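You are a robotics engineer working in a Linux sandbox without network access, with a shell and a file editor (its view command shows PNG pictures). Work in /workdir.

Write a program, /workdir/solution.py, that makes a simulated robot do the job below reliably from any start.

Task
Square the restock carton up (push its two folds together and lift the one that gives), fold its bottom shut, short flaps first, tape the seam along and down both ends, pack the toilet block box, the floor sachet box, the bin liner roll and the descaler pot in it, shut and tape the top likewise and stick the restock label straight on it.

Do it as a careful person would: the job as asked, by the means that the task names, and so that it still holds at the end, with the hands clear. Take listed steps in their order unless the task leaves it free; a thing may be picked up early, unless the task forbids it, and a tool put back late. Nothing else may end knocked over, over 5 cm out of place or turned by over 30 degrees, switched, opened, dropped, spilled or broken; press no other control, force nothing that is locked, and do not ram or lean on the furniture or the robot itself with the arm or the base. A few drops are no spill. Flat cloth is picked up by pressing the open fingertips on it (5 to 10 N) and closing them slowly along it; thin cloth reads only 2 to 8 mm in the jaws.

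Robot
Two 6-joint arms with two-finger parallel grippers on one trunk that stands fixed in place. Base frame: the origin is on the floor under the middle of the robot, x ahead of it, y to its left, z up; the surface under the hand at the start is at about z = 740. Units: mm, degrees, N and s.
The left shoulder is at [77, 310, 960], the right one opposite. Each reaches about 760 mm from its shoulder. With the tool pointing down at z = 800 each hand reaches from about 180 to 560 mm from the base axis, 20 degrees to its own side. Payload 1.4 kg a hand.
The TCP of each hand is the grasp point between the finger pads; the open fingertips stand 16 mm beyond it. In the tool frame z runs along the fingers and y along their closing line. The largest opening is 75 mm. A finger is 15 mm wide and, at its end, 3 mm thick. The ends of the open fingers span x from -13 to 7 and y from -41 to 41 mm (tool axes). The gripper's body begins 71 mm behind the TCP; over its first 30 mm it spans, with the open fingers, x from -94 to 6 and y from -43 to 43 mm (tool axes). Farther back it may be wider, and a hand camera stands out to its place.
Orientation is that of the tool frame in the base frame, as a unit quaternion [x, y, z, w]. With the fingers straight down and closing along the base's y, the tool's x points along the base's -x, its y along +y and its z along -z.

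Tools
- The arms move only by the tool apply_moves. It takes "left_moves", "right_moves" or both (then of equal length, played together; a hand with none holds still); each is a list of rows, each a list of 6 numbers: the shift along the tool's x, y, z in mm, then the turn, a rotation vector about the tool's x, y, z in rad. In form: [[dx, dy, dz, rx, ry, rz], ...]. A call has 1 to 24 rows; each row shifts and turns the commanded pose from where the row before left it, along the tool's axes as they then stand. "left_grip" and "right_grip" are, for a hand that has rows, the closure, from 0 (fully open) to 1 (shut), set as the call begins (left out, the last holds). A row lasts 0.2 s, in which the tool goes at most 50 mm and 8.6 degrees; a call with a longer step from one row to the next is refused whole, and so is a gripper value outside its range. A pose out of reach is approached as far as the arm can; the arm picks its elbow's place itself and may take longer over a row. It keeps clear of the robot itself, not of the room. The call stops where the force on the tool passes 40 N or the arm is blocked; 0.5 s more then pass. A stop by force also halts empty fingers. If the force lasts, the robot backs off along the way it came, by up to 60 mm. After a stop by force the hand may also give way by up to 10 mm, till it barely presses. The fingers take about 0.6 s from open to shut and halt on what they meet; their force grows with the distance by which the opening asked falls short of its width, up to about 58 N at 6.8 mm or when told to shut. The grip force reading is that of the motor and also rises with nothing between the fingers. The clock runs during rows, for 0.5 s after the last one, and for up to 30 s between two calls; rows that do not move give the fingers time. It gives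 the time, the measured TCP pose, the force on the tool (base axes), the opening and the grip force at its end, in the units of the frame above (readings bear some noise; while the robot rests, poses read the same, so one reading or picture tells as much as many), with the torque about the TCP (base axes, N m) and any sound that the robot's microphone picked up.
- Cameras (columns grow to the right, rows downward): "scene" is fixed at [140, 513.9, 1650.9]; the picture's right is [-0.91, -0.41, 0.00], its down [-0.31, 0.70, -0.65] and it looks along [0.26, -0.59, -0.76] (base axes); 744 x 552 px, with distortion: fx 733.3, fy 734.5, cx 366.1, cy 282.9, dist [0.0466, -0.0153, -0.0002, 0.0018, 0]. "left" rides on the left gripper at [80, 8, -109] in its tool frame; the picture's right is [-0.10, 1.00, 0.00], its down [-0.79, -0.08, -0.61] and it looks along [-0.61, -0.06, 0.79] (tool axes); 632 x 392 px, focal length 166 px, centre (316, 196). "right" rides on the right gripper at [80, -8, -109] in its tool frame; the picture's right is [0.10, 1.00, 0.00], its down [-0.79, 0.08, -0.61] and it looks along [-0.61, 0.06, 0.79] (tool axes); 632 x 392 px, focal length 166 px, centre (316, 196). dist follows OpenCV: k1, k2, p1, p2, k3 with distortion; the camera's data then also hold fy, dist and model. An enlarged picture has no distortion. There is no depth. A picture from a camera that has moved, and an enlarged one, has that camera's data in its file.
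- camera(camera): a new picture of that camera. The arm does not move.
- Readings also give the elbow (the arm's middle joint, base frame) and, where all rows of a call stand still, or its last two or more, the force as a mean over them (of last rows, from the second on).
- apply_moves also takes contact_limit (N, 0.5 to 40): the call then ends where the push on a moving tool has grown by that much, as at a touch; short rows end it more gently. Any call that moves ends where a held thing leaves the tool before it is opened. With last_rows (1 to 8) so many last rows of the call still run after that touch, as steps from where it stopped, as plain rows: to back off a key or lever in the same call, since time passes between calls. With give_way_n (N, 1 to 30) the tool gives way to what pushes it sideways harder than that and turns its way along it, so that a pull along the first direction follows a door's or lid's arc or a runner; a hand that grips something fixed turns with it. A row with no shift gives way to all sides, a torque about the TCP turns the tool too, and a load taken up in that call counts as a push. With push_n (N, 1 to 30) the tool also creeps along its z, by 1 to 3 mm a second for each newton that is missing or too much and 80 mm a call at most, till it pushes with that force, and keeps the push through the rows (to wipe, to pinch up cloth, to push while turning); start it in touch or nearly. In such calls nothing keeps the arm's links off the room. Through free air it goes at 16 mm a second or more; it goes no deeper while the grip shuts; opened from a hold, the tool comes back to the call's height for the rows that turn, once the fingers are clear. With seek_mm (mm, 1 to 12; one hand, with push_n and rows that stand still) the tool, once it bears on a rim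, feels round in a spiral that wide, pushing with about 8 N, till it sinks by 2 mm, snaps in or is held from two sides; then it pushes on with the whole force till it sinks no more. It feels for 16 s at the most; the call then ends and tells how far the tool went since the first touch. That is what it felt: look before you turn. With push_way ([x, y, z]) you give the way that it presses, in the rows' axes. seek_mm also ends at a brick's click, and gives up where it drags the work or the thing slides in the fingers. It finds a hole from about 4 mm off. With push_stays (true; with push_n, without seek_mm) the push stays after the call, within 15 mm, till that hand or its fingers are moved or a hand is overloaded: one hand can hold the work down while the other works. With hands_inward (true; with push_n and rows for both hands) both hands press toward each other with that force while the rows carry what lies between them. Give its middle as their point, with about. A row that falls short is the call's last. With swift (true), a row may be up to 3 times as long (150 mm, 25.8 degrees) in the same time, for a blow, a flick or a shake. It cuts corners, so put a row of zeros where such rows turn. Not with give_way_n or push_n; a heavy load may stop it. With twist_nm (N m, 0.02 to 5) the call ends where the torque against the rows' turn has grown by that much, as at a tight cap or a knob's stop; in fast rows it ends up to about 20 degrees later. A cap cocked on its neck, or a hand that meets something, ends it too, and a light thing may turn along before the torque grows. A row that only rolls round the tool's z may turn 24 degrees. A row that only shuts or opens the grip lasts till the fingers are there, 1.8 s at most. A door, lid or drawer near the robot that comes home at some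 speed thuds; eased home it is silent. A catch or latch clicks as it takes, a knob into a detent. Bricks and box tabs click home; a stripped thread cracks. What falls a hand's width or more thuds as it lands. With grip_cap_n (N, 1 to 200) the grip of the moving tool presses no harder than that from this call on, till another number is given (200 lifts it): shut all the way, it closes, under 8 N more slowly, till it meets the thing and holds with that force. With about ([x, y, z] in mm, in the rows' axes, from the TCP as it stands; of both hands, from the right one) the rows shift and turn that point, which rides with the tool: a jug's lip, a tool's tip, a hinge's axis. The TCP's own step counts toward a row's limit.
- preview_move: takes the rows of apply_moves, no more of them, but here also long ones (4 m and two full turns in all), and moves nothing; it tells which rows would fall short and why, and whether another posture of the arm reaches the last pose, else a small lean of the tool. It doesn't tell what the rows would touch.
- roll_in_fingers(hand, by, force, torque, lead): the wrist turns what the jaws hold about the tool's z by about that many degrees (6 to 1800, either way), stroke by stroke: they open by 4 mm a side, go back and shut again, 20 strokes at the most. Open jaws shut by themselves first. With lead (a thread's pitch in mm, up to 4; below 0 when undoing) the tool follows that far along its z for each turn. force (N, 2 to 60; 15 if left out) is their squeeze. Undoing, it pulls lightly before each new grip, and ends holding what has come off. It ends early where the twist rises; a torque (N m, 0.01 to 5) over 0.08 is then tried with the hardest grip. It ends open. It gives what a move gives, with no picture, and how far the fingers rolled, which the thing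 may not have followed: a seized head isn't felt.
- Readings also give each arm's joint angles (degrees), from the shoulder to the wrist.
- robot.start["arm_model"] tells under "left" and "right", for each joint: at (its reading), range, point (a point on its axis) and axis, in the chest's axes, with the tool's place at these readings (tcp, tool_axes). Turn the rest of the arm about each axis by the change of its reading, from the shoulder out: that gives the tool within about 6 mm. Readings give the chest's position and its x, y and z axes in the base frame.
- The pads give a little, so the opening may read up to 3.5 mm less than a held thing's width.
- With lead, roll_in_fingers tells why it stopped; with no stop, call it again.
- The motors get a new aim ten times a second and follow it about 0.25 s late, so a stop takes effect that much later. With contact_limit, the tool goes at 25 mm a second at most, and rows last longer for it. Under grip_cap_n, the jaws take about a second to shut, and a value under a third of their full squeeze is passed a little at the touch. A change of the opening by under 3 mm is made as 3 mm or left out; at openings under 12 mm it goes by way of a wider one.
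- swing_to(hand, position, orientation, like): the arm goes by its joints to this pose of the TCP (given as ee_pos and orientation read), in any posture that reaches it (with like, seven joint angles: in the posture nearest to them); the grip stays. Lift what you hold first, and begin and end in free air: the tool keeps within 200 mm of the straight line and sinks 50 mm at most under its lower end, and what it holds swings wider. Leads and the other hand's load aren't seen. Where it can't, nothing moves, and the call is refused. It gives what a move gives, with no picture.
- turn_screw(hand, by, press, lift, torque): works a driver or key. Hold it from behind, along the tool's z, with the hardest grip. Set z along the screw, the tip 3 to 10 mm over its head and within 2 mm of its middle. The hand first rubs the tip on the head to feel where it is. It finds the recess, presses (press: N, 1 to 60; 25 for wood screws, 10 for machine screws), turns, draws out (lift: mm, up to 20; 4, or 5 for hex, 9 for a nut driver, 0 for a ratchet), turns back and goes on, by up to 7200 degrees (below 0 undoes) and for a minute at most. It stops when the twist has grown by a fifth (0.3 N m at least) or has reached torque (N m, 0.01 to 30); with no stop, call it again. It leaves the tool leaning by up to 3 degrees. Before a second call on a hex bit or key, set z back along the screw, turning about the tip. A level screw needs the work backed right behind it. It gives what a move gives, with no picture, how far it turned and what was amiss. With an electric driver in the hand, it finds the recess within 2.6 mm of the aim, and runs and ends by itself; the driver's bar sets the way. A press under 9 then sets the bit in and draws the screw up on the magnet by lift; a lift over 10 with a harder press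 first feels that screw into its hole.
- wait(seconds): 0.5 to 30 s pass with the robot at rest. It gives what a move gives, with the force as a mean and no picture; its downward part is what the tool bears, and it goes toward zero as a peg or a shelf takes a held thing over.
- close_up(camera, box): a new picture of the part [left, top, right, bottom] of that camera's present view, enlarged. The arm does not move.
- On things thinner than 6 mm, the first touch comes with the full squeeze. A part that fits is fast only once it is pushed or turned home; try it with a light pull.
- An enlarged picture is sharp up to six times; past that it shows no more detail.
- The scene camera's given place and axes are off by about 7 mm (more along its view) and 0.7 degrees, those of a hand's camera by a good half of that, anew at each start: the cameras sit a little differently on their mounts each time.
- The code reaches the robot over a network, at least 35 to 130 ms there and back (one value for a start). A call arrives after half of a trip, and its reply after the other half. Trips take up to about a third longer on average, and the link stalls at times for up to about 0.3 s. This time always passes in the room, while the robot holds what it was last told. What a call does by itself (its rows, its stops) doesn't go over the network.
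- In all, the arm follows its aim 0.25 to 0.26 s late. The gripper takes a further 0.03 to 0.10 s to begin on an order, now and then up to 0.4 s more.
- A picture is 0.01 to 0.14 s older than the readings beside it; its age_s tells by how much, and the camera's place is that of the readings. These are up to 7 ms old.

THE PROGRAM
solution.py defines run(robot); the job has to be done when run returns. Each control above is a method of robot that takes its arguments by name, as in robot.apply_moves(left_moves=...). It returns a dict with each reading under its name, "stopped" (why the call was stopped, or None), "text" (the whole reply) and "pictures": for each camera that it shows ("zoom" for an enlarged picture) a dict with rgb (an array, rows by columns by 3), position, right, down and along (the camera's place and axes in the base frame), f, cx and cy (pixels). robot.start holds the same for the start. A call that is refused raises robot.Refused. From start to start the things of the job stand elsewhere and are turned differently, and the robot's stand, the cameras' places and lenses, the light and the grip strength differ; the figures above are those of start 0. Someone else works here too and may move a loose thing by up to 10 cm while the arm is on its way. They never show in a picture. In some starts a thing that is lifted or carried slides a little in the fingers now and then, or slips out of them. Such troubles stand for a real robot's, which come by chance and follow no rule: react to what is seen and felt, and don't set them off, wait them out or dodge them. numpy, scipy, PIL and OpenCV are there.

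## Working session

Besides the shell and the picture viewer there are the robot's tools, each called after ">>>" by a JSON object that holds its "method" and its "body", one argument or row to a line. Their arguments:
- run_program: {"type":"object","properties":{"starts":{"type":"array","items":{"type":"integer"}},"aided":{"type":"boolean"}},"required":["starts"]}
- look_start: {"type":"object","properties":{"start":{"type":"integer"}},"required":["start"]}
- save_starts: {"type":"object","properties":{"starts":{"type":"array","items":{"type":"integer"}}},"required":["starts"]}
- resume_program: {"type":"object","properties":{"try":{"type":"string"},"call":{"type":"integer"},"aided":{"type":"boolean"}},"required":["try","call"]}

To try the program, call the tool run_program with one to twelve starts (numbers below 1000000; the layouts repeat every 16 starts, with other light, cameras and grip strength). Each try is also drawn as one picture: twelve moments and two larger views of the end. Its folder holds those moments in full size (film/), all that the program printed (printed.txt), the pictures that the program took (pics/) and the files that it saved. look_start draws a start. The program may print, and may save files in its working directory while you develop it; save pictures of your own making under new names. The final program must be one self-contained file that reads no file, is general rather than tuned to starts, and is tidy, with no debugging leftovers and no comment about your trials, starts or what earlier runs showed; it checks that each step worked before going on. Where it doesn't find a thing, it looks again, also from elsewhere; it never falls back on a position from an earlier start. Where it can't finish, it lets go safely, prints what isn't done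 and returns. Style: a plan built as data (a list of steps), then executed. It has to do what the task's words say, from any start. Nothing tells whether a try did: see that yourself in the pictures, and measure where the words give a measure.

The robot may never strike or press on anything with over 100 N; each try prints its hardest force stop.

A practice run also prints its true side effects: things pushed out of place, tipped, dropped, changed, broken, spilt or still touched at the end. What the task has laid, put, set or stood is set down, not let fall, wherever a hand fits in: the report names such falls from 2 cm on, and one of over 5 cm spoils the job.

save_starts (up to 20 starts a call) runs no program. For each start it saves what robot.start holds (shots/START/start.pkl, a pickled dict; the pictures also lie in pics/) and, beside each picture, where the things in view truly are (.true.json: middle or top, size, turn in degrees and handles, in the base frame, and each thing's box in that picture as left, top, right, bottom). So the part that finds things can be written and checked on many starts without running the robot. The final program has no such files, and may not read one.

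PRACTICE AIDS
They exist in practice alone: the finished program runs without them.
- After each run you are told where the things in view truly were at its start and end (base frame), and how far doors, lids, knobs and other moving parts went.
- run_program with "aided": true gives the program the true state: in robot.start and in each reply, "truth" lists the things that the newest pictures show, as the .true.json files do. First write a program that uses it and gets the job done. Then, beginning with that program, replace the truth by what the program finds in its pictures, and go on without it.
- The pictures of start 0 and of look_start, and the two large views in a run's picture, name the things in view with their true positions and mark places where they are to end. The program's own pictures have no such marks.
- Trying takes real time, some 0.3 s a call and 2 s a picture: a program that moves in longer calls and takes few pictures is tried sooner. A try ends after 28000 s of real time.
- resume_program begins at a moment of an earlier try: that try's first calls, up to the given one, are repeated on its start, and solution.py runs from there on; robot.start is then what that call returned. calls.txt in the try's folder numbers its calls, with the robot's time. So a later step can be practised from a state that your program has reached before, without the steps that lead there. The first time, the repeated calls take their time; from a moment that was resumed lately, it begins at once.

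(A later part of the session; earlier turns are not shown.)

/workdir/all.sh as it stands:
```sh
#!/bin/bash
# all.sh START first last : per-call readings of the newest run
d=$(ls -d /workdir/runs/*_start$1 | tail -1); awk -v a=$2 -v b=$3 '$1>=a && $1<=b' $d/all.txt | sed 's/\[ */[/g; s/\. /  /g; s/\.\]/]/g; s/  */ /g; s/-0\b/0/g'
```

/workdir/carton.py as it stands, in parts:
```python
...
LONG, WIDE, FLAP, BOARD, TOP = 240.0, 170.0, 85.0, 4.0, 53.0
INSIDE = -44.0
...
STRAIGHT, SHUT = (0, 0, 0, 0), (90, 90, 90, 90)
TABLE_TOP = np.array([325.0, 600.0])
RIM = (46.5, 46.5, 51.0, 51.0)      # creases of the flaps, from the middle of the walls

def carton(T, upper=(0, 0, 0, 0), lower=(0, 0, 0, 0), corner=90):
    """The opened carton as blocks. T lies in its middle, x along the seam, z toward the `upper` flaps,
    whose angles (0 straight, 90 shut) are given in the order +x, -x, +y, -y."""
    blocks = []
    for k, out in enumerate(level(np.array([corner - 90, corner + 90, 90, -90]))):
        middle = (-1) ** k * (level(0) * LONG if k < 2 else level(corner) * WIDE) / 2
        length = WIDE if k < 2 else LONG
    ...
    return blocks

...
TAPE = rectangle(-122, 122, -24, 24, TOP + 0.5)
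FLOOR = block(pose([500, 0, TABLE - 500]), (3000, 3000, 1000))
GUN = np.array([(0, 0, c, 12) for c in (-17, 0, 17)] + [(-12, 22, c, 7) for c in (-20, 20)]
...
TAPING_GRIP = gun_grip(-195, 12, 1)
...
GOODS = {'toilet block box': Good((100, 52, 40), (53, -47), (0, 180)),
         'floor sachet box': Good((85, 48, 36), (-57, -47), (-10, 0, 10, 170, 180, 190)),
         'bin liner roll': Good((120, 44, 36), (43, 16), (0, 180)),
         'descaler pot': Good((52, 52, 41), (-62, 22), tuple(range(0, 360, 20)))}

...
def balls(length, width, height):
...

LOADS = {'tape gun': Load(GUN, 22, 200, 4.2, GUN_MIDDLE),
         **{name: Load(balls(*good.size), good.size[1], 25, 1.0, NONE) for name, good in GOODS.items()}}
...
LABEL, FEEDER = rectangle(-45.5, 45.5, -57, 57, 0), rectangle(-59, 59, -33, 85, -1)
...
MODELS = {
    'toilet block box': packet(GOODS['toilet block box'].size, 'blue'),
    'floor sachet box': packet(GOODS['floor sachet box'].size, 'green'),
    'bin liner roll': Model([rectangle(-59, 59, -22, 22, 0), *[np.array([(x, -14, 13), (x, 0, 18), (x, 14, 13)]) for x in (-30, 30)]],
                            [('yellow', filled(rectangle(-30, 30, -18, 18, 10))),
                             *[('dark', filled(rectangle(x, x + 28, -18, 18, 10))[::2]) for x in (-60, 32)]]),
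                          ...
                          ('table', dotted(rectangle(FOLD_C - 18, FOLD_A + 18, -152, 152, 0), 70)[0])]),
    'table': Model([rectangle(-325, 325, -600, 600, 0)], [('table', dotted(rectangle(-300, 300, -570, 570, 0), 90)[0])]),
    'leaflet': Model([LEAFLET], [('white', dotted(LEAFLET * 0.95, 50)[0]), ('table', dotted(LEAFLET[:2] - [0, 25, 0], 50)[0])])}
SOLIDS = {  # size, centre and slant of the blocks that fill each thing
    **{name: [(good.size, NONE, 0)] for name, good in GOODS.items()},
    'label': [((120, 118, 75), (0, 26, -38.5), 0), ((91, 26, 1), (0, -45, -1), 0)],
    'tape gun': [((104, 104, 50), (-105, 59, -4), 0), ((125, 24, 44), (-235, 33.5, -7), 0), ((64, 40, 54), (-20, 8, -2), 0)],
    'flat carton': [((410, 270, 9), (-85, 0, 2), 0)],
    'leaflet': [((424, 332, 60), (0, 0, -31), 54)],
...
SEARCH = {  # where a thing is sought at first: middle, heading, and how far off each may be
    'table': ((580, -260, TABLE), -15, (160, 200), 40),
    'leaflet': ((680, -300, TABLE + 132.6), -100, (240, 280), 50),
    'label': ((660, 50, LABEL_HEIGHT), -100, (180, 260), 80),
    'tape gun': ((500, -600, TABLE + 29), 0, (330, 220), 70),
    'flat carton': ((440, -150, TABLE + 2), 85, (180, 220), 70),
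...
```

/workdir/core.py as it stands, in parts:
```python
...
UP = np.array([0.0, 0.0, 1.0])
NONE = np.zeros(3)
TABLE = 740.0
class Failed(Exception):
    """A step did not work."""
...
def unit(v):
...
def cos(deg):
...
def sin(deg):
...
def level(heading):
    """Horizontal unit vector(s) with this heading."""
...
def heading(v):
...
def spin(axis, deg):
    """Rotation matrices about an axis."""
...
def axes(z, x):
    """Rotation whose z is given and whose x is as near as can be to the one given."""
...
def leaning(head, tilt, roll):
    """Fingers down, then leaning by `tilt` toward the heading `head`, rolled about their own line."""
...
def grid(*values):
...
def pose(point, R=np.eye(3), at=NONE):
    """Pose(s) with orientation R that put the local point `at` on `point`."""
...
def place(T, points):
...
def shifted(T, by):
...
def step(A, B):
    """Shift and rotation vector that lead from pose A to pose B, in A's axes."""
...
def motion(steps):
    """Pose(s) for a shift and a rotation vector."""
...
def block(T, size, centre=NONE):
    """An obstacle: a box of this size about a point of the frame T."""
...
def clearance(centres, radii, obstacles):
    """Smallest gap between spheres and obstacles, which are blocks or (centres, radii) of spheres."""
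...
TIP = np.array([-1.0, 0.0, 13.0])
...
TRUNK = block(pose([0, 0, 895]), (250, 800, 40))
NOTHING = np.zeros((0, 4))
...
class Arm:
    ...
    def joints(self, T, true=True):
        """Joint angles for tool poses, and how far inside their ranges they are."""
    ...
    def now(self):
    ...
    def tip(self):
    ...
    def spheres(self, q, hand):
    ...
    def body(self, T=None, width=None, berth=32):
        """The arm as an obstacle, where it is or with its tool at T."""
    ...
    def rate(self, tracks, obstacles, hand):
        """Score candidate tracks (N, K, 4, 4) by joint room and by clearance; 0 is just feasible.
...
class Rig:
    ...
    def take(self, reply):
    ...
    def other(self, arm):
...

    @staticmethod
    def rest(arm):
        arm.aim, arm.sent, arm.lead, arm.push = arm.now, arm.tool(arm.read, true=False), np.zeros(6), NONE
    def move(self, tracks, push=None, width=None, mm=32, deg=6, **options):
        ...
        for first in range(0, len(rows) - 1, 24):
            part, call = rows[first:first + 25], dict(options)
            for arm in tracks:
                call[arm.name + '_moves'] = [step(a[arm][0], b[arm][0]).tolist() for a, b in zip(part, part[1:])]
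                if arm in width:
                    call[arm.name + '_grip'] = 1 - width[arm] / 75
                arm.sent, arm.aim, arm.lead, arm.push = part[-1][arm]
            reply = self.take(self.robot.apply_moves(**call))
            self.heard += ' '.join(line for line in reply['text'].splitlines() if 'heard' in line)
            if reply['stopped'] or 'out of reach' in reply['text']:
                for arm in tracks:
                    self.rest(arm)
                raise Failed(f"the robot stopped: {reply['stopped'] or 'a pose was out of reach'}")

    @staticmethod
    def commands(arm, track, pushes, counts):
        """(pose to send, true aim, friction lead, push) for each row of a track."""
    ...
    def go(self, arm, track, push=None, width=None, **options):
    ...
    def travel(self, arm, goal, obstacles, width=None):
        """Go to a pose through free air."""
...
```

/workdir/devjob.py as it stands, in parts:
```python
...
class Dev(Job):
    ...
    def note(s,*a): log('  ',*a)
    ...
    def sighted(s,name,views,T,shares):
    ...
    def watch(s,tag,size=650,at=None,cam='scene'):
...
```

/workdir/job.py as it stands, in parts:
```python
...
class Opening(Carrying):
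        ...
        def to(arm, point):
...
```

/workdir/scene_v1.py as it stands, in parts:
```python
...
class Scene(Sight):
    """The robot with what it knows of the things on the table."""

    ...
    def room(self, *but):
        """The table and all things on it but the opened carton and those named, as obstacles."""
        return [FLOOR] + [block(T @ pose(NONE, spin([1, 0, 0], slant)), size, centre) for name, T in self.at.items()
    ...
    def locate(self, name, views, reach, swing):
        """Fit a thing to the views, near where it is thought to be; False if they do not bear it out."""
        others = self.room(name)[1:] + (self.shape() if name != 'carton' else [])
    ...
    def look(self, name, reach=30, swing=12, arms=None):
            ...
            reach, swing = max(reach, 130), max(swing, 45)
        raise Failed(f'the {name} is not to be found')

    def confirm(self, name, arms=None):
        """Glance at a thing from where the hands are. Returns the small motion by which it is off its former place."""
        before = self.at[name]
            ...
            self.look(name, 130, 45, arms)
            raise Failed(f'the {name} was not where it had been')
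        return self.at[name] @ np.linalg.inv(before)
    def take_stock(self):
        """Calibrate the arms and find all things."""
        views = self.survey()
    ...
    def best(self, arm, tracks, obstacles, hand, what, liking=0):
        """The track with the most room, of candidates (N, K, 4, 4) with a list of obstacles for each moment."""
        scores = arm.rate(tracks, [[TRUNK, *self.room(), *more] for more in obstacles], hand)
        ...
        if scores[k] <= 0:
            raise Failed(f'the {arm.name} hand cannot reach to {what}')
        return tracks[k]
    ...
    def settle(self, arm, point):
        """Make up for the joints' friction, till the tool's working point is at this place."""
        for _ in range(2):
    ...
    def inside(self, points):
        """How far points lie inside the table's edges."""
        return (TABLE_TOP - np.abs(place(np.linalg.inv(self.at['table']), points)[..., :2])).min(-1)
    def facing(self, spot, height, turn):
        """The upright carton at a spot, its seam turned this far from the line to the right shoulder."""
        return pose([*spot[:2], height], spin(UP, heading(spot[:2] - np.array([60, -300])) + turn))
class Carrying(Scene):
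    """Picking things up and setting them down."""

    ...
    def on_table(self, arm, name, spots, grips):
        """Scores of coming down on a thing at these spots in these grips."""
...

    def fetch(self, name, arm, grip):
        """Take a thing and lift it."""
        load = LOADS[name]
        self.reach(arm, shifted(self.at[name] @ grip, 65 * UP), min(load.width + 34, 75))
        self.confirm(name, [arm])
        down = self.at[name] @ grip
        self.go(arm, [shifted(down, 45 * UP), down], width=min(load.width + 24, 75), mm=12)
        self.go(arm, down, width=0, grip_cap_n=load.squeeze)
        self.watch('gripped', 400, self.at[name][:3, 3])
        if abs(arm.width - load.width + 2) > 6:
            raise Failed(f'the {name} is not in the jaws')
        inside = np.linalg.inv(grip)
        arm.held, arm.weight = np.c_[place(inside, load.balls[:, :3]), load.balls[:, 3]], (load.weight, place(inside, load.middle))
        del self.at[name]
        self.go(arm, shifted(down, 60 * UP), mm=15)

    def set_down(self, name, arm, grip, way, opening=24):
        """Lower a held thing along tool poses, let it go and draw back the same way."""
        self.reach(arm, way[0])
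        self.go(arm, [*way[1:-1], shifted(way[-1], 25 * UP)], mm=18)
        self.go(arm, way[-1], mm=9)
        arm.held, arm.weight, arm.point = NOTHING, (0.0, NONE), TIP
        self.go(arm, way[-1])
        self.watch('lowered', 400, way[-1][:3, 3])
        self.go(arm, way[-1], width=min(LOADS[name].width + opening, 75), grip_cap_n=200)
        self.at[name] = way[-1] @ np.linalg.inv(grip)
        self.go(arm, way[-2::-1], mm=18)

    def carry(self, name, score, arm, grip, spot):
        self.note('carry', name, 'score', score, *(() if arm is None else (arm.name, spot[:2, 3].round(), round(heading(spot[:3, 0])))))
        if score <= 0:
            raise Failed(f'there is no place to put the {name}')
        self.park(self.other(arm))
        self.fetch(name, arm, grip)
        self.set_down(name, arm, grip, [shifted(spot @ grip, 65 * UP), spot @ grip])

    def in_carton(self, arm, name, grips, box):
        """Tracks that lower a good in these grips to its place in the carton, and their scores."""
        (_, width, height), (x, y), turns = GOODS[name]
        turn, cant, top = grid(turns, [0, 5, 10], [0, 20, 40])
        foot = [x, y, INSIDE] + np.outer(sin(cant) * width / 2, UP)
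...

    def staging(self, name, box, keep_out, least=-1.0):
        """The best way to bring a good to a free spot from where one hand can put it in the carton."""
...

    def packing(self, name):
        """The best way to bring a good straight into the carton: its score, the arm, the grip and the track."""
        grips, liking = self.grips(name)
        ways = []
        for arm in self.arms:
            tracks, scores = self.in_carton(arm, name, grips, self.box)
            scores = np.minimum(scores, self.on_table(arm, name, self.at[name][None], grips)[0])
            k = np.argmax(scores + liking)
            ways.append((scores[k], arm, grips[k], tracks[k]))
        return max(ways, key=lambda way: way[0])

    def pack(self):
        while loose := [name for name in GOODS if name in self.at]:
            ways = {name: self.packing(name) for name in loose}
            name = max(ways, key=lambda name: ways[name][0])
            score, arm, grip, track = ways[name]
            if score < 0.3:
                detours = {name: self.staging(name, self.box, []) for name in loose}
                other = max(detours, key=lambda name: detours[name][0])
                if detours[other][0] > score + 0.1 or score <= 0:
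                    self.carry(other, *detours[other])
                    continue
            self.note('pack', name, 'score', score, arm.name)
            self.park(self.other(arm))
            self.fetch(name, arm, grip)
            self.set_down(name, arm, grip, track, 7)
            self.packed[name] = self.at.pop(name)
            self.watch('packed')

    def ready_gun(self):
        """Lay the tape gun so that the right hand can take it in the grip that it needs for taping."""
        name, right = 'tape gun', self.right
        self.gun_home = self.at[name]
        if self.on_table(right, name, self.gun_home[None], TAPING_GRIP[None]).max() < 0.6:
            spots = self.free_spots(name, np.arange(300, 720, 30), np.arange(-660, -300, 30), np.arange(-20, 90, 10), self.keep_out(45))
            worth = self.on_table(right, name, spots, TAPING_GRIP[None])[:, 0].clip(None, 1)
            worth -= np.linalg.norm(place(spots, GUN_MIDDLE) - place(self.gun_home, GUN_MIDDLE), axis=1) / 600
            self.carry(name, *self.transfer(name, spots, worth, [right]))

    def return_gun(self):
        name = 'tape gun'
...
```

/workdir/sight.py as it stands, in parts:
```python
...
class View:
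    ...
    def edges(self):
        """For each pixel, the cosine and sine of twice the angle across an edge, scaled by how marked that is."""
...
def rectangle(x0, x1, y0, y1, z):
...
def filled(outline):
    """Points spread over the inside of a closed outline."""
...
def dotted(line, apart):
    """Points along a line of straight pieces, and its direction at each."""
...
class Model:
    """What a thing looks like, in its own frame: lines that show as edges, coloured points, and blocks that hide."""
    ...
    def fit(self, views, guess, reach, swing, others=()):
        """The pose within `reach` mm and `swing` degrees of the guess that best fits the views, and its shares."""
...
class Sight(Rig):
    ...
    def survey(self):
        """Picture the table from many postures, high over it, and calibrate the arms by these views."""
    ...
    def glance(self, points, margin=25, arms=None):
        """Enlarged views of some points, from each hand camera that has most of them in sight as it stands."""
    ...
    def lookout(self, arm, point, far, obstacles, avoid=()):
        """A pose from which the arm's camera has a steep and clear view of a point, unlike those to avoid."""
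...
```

```bash
cd /workdir && ./all.sh 2 173 186 | cut -c1-200; grep -n "thud" runs/059_start2/log.txt; cp job.py job_v1.py; cp core.py core_v1.py; python3 - <<'E'
s=open('core.py').read()
old=s[s.index("            part, call = rows[first:first + 25], dict(options)"):s.index("    @staticmethod\n    def commands")]
new='''            part, call = rows[first:first + 25], dict(options)
            for arm in tracks:
                call[arm.name + '_moves'] = [step(a[arm][0], b[arm][0]).tolist() for a, b in zip(part, part[1:])]
                if arm in width:
                    call[arm.name + '_grip'] = 1 - width[arm] / 75
            reply = self.take(self.robot.apply_moves(**call))
            for arm in tracks:
                arm.sent, arm.aim, arm.lead, arm.push = part[-1][arm]
            self.heard += ' '.join(line for line in reply['text'].splitlines() if 'heard' in line)
            if reply['stopped'] or 'out of reach' in reply['text']:
                for arm in tracks:
                    self.rest(arm)
                raise Failed(f"the robot stopped: {reply['stopped'] or 'a pose was out of reach'}")

'''
s=s.replace(old,new)
open('core.py','w').write(s)

s=open('carton.py').read()
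a=s.index("def carton(T,"); b=s.index("FLOOR = block")
new='''class Form(NamedTuple):
    """How the opened carton is folded. Flap angles (0 straight, 90 shut) go in the order +x, -x, +y, -y."""
    upper: tuple = STRAIGHT
    lower: tuple = STRAIGHT
    corner: float = 90
    taped: bool = False


def carton(T, form):
    """The opened carton as blocks. T lies in its middle, x along the seam, z toward the upper flaps."""
    blocks = []
    for k, out in enumerate(level(np.array([form.corner - 90, form.corner + 90, 90, -90]))):
        middle = (-1) ** k * (level(0) * LONG if k < 2 else level(form.corner) * WIDE) / 2
        length = WIDE if k < 2 else LONG
        blocks.append(block(T @ pose(middle, axes(UP, out)), (BOARD, length + BOARD, 2 * RIM[k])))
        for way, angle in ((UP, form.upper[k]), (-UP, form.lower[k])):
            along = cos(angle) * way - sin(angle) * out
            frame = pose(middle + way * RIM[k], axes(along, cos(angle) * out + sin(angle) * way))
            blocks.append(block(T @ frame, (BOARD, length - 6, FLAP), UP * FLAP / 2))
    return blocks


def flap_frame(k, angle):
    """Frame on the crease of an upper flap, in the carton's axes: z up the flap, x out of its outer face."""
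    out = level([0, 180, 90, -90][k])
    return pose(out * (LONG, WIDE)[k // 2] / 2 + UP * RIM[k], axes(UP, out)) @ pose(NONE, spin([0, -1, 0], angle))


def carton_model(T, form):
    """The look of the opened carton, lying or standing on the table as T says."""
    blocks, lines, paint = carton(np.eye(4), form), [], []
    bends = np.transpose([STRAIGHT, form.upper, form.lower]).ravel()
    for k, (centre, R, (x, y, z)) in enumerate(blocks):
        inner, outer = (centre + rectangle(-y, y, -z, z, side * x)[:, [2, 0, 1]] @ R.T for side in (-1, 1))
        lines += [outer if bends[k] > 20 else outer[1:], inner[1:]] if k % 3 else [outer[1:3], outer[3:], inner[1:3]]
        paint.append(('card', filled(outer)[::2]))
    x, y = grid(*[np.arange(-210, 211, 35)] * 2)
    ground = place(np.linalg.inv(T), np.c_[T[0, 3] + x, T[1, 3] + y, 0 * x + TABLE])
    paint.append(('table', ground[clearance(ground[:, None], 0, blocks) < 110][::2]))
    if form.taped:
        paint = [(colour, points[(np.abs(points[:, 1]) > 30) | (points[:, 2] < -20)]) for colour, points in paint]
        lines, paint = lines + [TAPE], paint + [('orange', filled(TAPE))]
    return Model(lines, paint, blocks)


TAPE = rectangle(-122, 122, -24, 24, TOP + 0.5)
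'''
s=s[:a]+new+s[b:]
s=s.replace("""    'table': Model([rectangle(-325""","""    'stuck label': Model([LABEL], [('white', filled(LABEL))]),
    'seam': Model([TAPE], [('orange', dotted(rectangle(-115, 115, -8, 8, TOP), 10)[0])]),
    'short flap': Model([rectangle(-82, 82, 10, FLAP, x)[1:, [2, 0, 1]] for x in (-2, 2)], [('card', [40 * UP])]),
    'table': Model([rectangle(-325""")
open('carton.py','w').write(s)
E
cat > scene.py <<'E'
from carton import *


class Scene(Sight):
    """The robot with what it knows of the things on the table."""

    def __init__(self, robot):
        super().__init__(robot)
        self.at, self.packed = {}, {}
        self.station = self.gun_home = self.held = None
        self.form, self.maybe, self.attempt = Form(), [], 0     # maybe: other poses and forms that the carton may be in

    @property
    def box(self):
        return self.at['carton']

    @box.setter
    def box(self, T):
        self.at['carton'] = T

    def reform(self, **changes):
        self.form = self.form._replace(**changes)

    def room(self, *but):
        """The table and all things on it but the opened carton and those named, as obstacles."""
        return [FLOOR] + [block(T @ pose(NONE, spin([1, 0, 0], slant)), size, centre) for name, T in self.at.items()
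                          if name not in but for size, centre, slant in SOLIDS.get(name, ())]

    def shape(self, T=None, **changes):
        """The opened carton as obstacles, as it is or elsewhere and otherwise."""
        return carton(self.box if T is None else T, self.form._replace(**changes)) if 'carton' in self.at else []

    def model(self, name, T, form):
        return carton_model(T, form) if name == 'carton' else MODELS[name]

    def locate(self, name, views, reach, swing):
        """Fit a thing to the views, near where it is thought to be; False if they do not bear it out."""
        others = self.room(name)[1:] + (self.shape() if name != 'carton' else [])
        fits = [(*self.model(name, T, form).fit(views, T, reach, swing * (name != 'descaler pot'), others), form)
                for T, form in [(self.at[name], self.form)] + self.maybe * (name == 'carton')]
        T, shares, form = max(fits, key=lambda fit: fit[1] @ [0.3, 1])
        self.sighted(name, views, T, shares)
        good = (shares > {'table': (0.35, 0.15), 'carton': (0.4, 0.17)}.get(name, (0.55, 0.25))).all()
        if good:
            self.at[name], self.form, self.maybe = T, form, self.maybe * (name != 'carton')
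        return good

    def outline(self, name):
        return place(self.at[name], self.model(name, self.at[name], self.form).edges[::3])

    def look(self, name, reach=30, swing=12, arms=None):
        """Bring a camera to a thing and find it; if need be from other sides and farther afield. Returns the views."""
        rays, views = [], []
        for _ in range(4):
            points = self.outline(name)
            far = 150 + 0.55 * np.ptp(points, axis=0).max() + 0.5 * reach
            plans = {arm: self.lookout(arm, points.mean(0), far, self.room() + self.shape(), rays) for arm in arms or self.arms}
            arm = max(plans, key=lambda arm: plans[arm][2])
            if plans[arm][2] > -5:
                rays.append(plans[arm][1])
                self.reach(arm, plans[arm][0])
            views = views[-2:] + self.glance(points, reach)
            if views and self.locate(name, views, reach, swing):
                return views
            reach, swing = max(reach, 130), max(swing, 45)
        raise Failed(f'the {name} is not to be found')

    def confirm(self, name, arms=None):
        """Glance at a thing from where the hands are. Returns the small motion by which it is off its former place."""
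        before = self.at[name]
        views = self.glance(self.outline(name), arms=arms)
        if not (views and self.locate(name, views, 14, 6)):
            self.look(name, 130, 45, arms)
            raise Failed(f'the {name} was not where it had been')
        return self.at[name] @ np.linalg.inv(before)

    def take_stock(self):
        """Calibrate the arms and find all things."""
        self.at = {}
        views = self.survey()
        for name, (middle, turn, reach, swing) in SEARCH.items():
            self.at[name] = pose(np.array(middle), spin(UP, turn))
            if not self.locate(name, views[::2] if name in GOODS else views, reach, swing):
                self.look(name, max(reach), swing)
        self.gun_home = self.at['tape gun']

    def best(self, arm, tracks, obstacles, hand, what, liking=0):
        """The track with the most room, of candidates (N, K, 4, 4) with a list of obstacles for each moment."""
        scores = arm.rate(tracks, [[TRUNK, *self.room(), *more] for more in obstacles], hand)
        k = np.argmax(np.where(scores > 0, scores + liking, scores - 9))
        self.note(what, arm.name, 'score', scores[k], 'room', arm.joints(tracks[k])[1].min().round(), 'z', tracks[k, 0, :3, 2].round(1))
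        if scores[k] <= 0:
            raise Failed(f'the {arm.name} hand cannot reach to {what}')
        return tracks[k]

    def stroke(self, arm, points, obstacles, hand, what, liking=0):
        track, score = arm.stroke(points, [[TRUNK, *self.room(), *more] for more in obstacles], hand, liking)
        self.note(what, arm.name, 'score', score, 'z', track[0, :3, 2].round(1), track[-1, :3, 2].round(1))
        if score <= 0:
            raise Failed(f'the {arm.name} hand cannot reach to {what}')
        return track

    def reach(self, arm, goal, width=None):
        self.travel(arm, goal, self.room() + self.shape(), width)

    def withdraw(self, arm, want=35):
        """Draw a hand back and up from what it is close to."""
        ways = unit([way for way in np.transpose(grid([-1, 0, 1], [-1, 0, 1], [0, 1, 3])) if way.any()])
        turns = np.r_[[np.eye(3)], spin(np.r_[np.eye(3), -np.eye(3)], np.full(6, 4))]
        obstacles, track = [TRUNK, *self.room(), *self.shape(), self.other(arm).body()], [arm.aim]
        for _ in range(14):
            poses = pose(track[-1][:3, 3] + 18 * ways[:, None], turns @ track[-1][:3, :3]).reshape(-1, 4, 4)
            q, room = arm.joints(poses)
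            gaps = clearance(*arm.spheres(q, arm.hand()), obstacles)
            merit = gaps + 3 * (room - 8).clip(None, 0) + np.repeat(7 * ways @ (UP - track[-1][:3, 2]), len(turns))
            track.append(poses[np.argmax(merit + np.tile(np.eye(len(turns))[0], len(ways)) * 2)])
            if gaps[merit.argmax()] > want:
                break
        self.go(arm, track[1:], push=NONE, mm=18)

    def park(self, arm):
        if arm.side * arm.tip[1] < 380 or arm.tip[2] < 950:
            self.reach(arm, pose([300, 450 * arm.side, 1000], leaning(20 * arm.side, 15, 0)))

    def clear(self):
        """Park both hands; the one first that is not held in by the other."""
        try:
            self.park(self.left)
        except Failed:
            self.park(self.right)
            self.park(self.left)
        self.park(self.right)

    def settle(self, arm, point):
        """Make up for the joints' friction, till the tool's working point is at this place."""
        for _ in range(2):
            miss = point - arm.working
            if np.abs(miss).max() > 0.8:
                self.go(arm, shifted(arm.aim, miss.clip(-6, 6)))

    def inside(self, points):
        """How far points lie inside the table's edges."""
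        return (TABLE_TOP - np.abs(place(np.linalg.inv(self.at['table']), points)[..., :2])).min(-1)

    def facing(self, spot, height, turn):
        """The upright carton at a spot, its seam turned this far from the line to the right shoulder."""
        return pose([*spot[:2], height], spin(UP, heading(spot[:2] - np.array([60, -300])) + turn))


class Carrying(Scene):
    """Picking things up and setting them down."""

E
python3 - <<'E'
v=open('/workdir/scene_v1.py').read()
keep=v[v.index("    @staticmethod\n    def grips"):v.index("    def fetch(self")]
staging=v[v.index("    def staging(self"):v.index("    def packing(self")]
tail=v[v.index("    def ready_gun(self"):].replace("        self.gun_home = self.at[name]\n","").replace("self.on_table(right, name, self.gun_home[None], TAPING_GRIP[None])","self.on_table(right, name, self.at[name][None], TAPING_GRIP[None])")
new1='''    def fetch(self, name, arm, grip):
        """Take a thing and lift it."""
        load = LOADS[name]
        self.reach(arm, shifted(self.at[name] @ grip, 65 * UP), min(load.width + 34, 75))
        self.confirm(name, [arm])
        down = self.at[name] @ grip
        self.go(arm, [shifted(down, 45 * UP), down], width=min(load.width + 24, 75), mm=12)
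        if arm.tip[2] > place(down, TIP)[2] + 14:
            raise Failed(f'the jaws do not get down round the {name}')
        self.go(arm, down, width=0, grip_cap_n=load.squeeze)
        self.watch('gripped', 400, self.at[name][:3, 3])
        if abs(arm.width - load.width + 2) > 6:
            self.go(arm, down, width=min(load.width + 24, 75), grip_cap_n=200)
            raise Failed(f'the {name} is not in the jaws')
        inside = np.linalg.inv(grip)
        arm.held, arm.weight = np.c_[place(inside, load.balls[:, :3]), load.balls[:, 3]], (load.weight, place(inside, load.middle))
        self.held = name, arm, grip, self.at.pop(name)
        self.go(arm, shifted(down, 60 * UP), mm=15)

    def lower(self, way, opening=24):
        """Lower the held thing along tool poses, let it go and draw back the same way."""
        name, arm, grip, _ = self.held
        self.go(arm, way[:-1], mm=23)
        self.go(arm, way[-1], mm=9)
        self.watch('lowered', 400, way[-1][:3, 3])
        if arm.now[2, 3] > way[-1][2, 3] + 16:
            self.go(arm, way[-2::-1], mm=23)
            raise Failed(f'something is in the way of the {name}')
        arm.held, arm.weight, arm.point = NOTHING, (0.0, NONE), TIP
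        self.go(arm, way[-1])
        self.go(arm, way[-1], width=min(LOADS[name].width + opening, 75), grip_cap_n=200)
        self.at[name], self.held = way[-1] @ np.linalg.inv(grip), None
        self.go(arm, way[-2::-1], mm=23)

    def set_down(self, spot=None):
        """Set the held thing on the table, if no spot is given where it was taken from."""
        name, arm, grip, origin = self.held
        way = shifted((origin if spot is None else spot) @ grip, np.outer([65, 25, 0], UP))
        self.reach(arm, way[0])
        self.lower(way, 38 if name == 'tape gun' else 24)

    def carry(self, name, score, arm, grip, spot):
        self.note('carry', name, 'score', score, *(() if arm is None else (arm.name, spot[:2, 3].round(), round(heading(spot[:3, 0])))))
        if score <= 0:
            raise Failed(f'there is no place to put the {name}')
        self.park(self.other(arm))
        self.fetch(name, arm, grip)
        self.set_down(spot)

    def in_carton(self, arm, name, grips, box):
        """For each grip, the best tool pose in which a good comes to rest at its place in the carton, and its score."""
        (_, width, height), (x, y), turns = GOODS[name]
        turn, cant, inward = grid(turns, [12, 18, 24, 30] if y < 0 else [-4, 0, 4, 8], [0, 7])
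        foot = np.c_[x - np.sign(x) * inward, y + 0 * cant, INSIDE + np.abs(sin(cant)) * width / 2]
        spots = box @ pose(foot, spin([1, 0, 0], cant * np.sign(y)) @ spin(UP, turn), -UP * height / 2)
        down = spots[:, None] @ grips
        obstacles = [TRUNK, *self.room(name, 'flat carton'), *carton(box, Form((2,) * 4, SHUT))]
        scores = arm.rate(down.reshape(-1, 1, 4, 4), [obstacles], arm.hand(width + 6)).reshape(len(spots), -1)
        best = (scores.clip(None, 1.3) - cant[:, None] / 100 - inward[:, None] / 25).argmax(0), np.arange(len(grips))
        return down[best], scores[best]

    def way_in(self, arm, name, grip, down):
        """Tool poses that lead a good down between the flaps, as far from them as can be, and their score."""
        load = LOADS[name]
        hand = np.r_[arm.hand(load.width + 6), np.c_[place(np.linalg.inv(grip), load.balls[:, :3]), load.balls[:, 3] - 4]]
        blocks = self.shape(upper=(5,) * 4)
        obstacles = [[TRUNK, *self.room(name)[1:], *blocks[::3], *blocks[1::3]]]
        nudges = np.transpose(grid([-9, 0, 9], [-6, 0, 6], [21], [-0.09, 0, 0.09], [-0.09, 0, 0.09], [0]))
        R, effort = self.box[:3, :3], np.count_nonzero(nudges, axis=1) / 60
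        shifts, turns = nudges[:, :3] @ R.T, R @ motion(nudges)[:, :3, :3] @ R.T
        ways = [(0, [down], 9)]
        for k in range(11):
            picks = np.flatnonzero(~nudges[:, 0].astype(bool) | (k > 1))
            poses = np.concatenate([pose(way[0][:3, 3] + shifts[picks], turns[picks] @ way[0][:3, :3]) for _, way, _ in ways])
            scores = arm.rate(poses[:, None], obstacles, hand).reshape(len(ways), -1)
            costs = [[way[0]] for way in ways] + 4 * np.exp(-2 * scores.clip(None, 1.6)) + effort[picks]
            order = np.argsort(costs, axis=None)
            order = order[np.sort(np.unique(poses[order].reshape(-1, 16).round(1), axis=0, return_index=True)[1])[:12]]
            ways = [(costs.flat[i], [poses[i], *ways[i // len(picks)][1]], min(ways[i // len(picks)][2], scores.flat[i])) for i in order]
        return np.array(ways[0][1]), ways[0][2]

'''
new2='''    def packing(self, name):
        """The best way to bring a good straight into the carton: its score, the arm, the grip and the track."""
        grips, liking = self.grips(name)
        options, ways = [], [(0, None, None, None)]
        for arm in self.arms:
            downs, scores = self.in_carton(arm, name, grips, self.box)
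            picks = self.on_table(arm, name, self.at[name][None], grips)[0]
            scores = np.where(picks > 0.1, np.minimum(scores, picks + 0.2), -1)
            options += [(scores[k] + liking[k], scores[k], arm, grips[k], downs[k]) for k in np.argsort(-scores - liking)[:4]]
        for _, score, arm, grip, down in sorted(options, key=lambda option: -option[0])[:4]:
            if score > 0:
                track, free = self.way_in(arm, name, grip, down)
                ways.append((min(score, free + 0.3) + free / 10, arm, grip, track))
        return max(ways, key=lambda way: way[0])

    def pack(self, name):
        """Put a good in the carton; by way of a spot where the other hand takes over, if one hand cannot do it well."""
        for _ in range(4):
            if name in self.packed:
                return
            score, arm, grip, track = self.packing(name)
            detour = self.staging(name, self.box, []) if score < 0.45 else (0,)
            if detour[0] > score + 0.1:
                self.carry(name, *detour)
            elif score > 0:
                self.note('pack', name, 'score', score, arm.name)
                self.park(self.other(arm))
                self.fetch(name, arm, grip)
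                self.reach(arm, track[0])
                self.lower(self.confirm('carton', [arm]) @ track, 7)
                self.packed[name] = np.linalg.inv(self.box) @ self.at.pop(name)
                self.watch('packed')
            else:
                others = sorted((other for other in GOODS if other in self.at and other != name),
                                key=lambda other: np.linalg.norm(self.at[other][:3, 3] - self.at[name][:3, 3]))
                if not others:
                    break
                self.carry(others[0], *self.staging(others[0], self.box, [(self.at[name][None, :3, 3], np.array([130]))]))
        raise Failed(f'no hand can bring the {name} into the carton')

'''
open('/workdir/scene.py','a').write(keep+new1+staging+new2+tail)
E
```

```text
173 337.3 | l [400 124 879] e[0 3 1] P[0 0 0] F[2 0 4] w75 q[43 6 138 -6 116 -41] | r [461 -328 966] e[-4 -2 -3] P[0 0 0] F[3 -3 0] w60 q[-27 25 97 58 42 91]
174 340.7 | l [289 -48 876] e[0 1 0] P[0 0 0] F[0 1 3] w75 q[74 18 145 -49 132 -15] | r [461 -328 966] e[-4 -2 -3] P[0 0 0] F[2 -2 0] w60 q[-27 25 97 58 42 91]
175 343.4 | l [289 -49 877] e[0 0 1] P[0 0 0] F[0 2 2] w75 q[74 19 145 -50 132 -15] | r [494 -264 874] e[-3 -1 -2] P[0 0 0] F[-2 2 3] w0 q[-19 44 108 2 20 69]
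176 344.6 | l [306 -62 875] e[-1 2 -1] P[0 0 0] F[-4 5 1] w75 q[72 21 141 -49 130 -16] | r [479 -251 874] e[0 -4 -2] P[0 0 0] F[6 -5 -4] w0 q[-18 41 115 -4 21 71]
177 345.9 | l [306 -63 872] e[-1 1 -4] P[6 -5 0] F[-7 8 1] w75 q[72 22 141 -49 129 -17] | r [478 -249 874] e[-1 -1 -2] P[-6 5 0] F[7 -6 -1] w0 q[-18 41 115 -5 21 73]
178 351.4 | l [385 -18 940] e[-7 -1 1] P[3 -7 0] F[-8 6 2] w75 q[23 20 125 -29 33 25] | r [483 -248 962] e[-2 1 -4] P[-3 7 0] F[0 -4 0] w0 q[-18 28 110 14 21 72]
179 352.8 | l [416 -13 931] e[0 -2 3] P[3 -8 0] F[-5 4 2] w75 q[19 33 113 -29 22 35] | r [489 -234 953] e[-6 15 -3] P[-3 8 0] F[-2 1 2] w0 q[-15 31 109 11 20 74]
181 355.1 | l [426 -21 891] e[11 -10 36] P[3 -8 0] F[-4 1 9] w75 q[20 43 113 -47 21 38] | r [477 -225 879] e[-18 24 -4] P[-3 8 0] F[1 0 2] w0 q[-15 42 113 -1 19 73]
182 356.4 | l [427 -14 889] e[11 -3 34] P[0 0 0] F[0 -1 9] w75 q[19 43 112 -45 20 38] | r [486 -244 877] e[-8 4 -6] P[0 0 0] F[-5 3 2] w0 q[-17 42 112 -2 20 73]
183 357.6 | l [408 12 859] e[0 2 2] P[0 0 0] F[2 -1 -2] w75 q[16 43 118 -39 19 32] | r [499 -271 882] e[-2 -1 -3] P[0 0 0] F[-3 4 1] w0 q[-20 44 105 8 20 67]
185 359.8 | l [408 12 859] e[0 2 2] P[0 0 0] F[3 -2 -2] w75 q[16 43 118 -39 19 32] | r [453 -346 917] e[-3 1 -3] P[0 0 0] F[4 -3 -2] w0 q[-33 30 110 36 30 82]
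```

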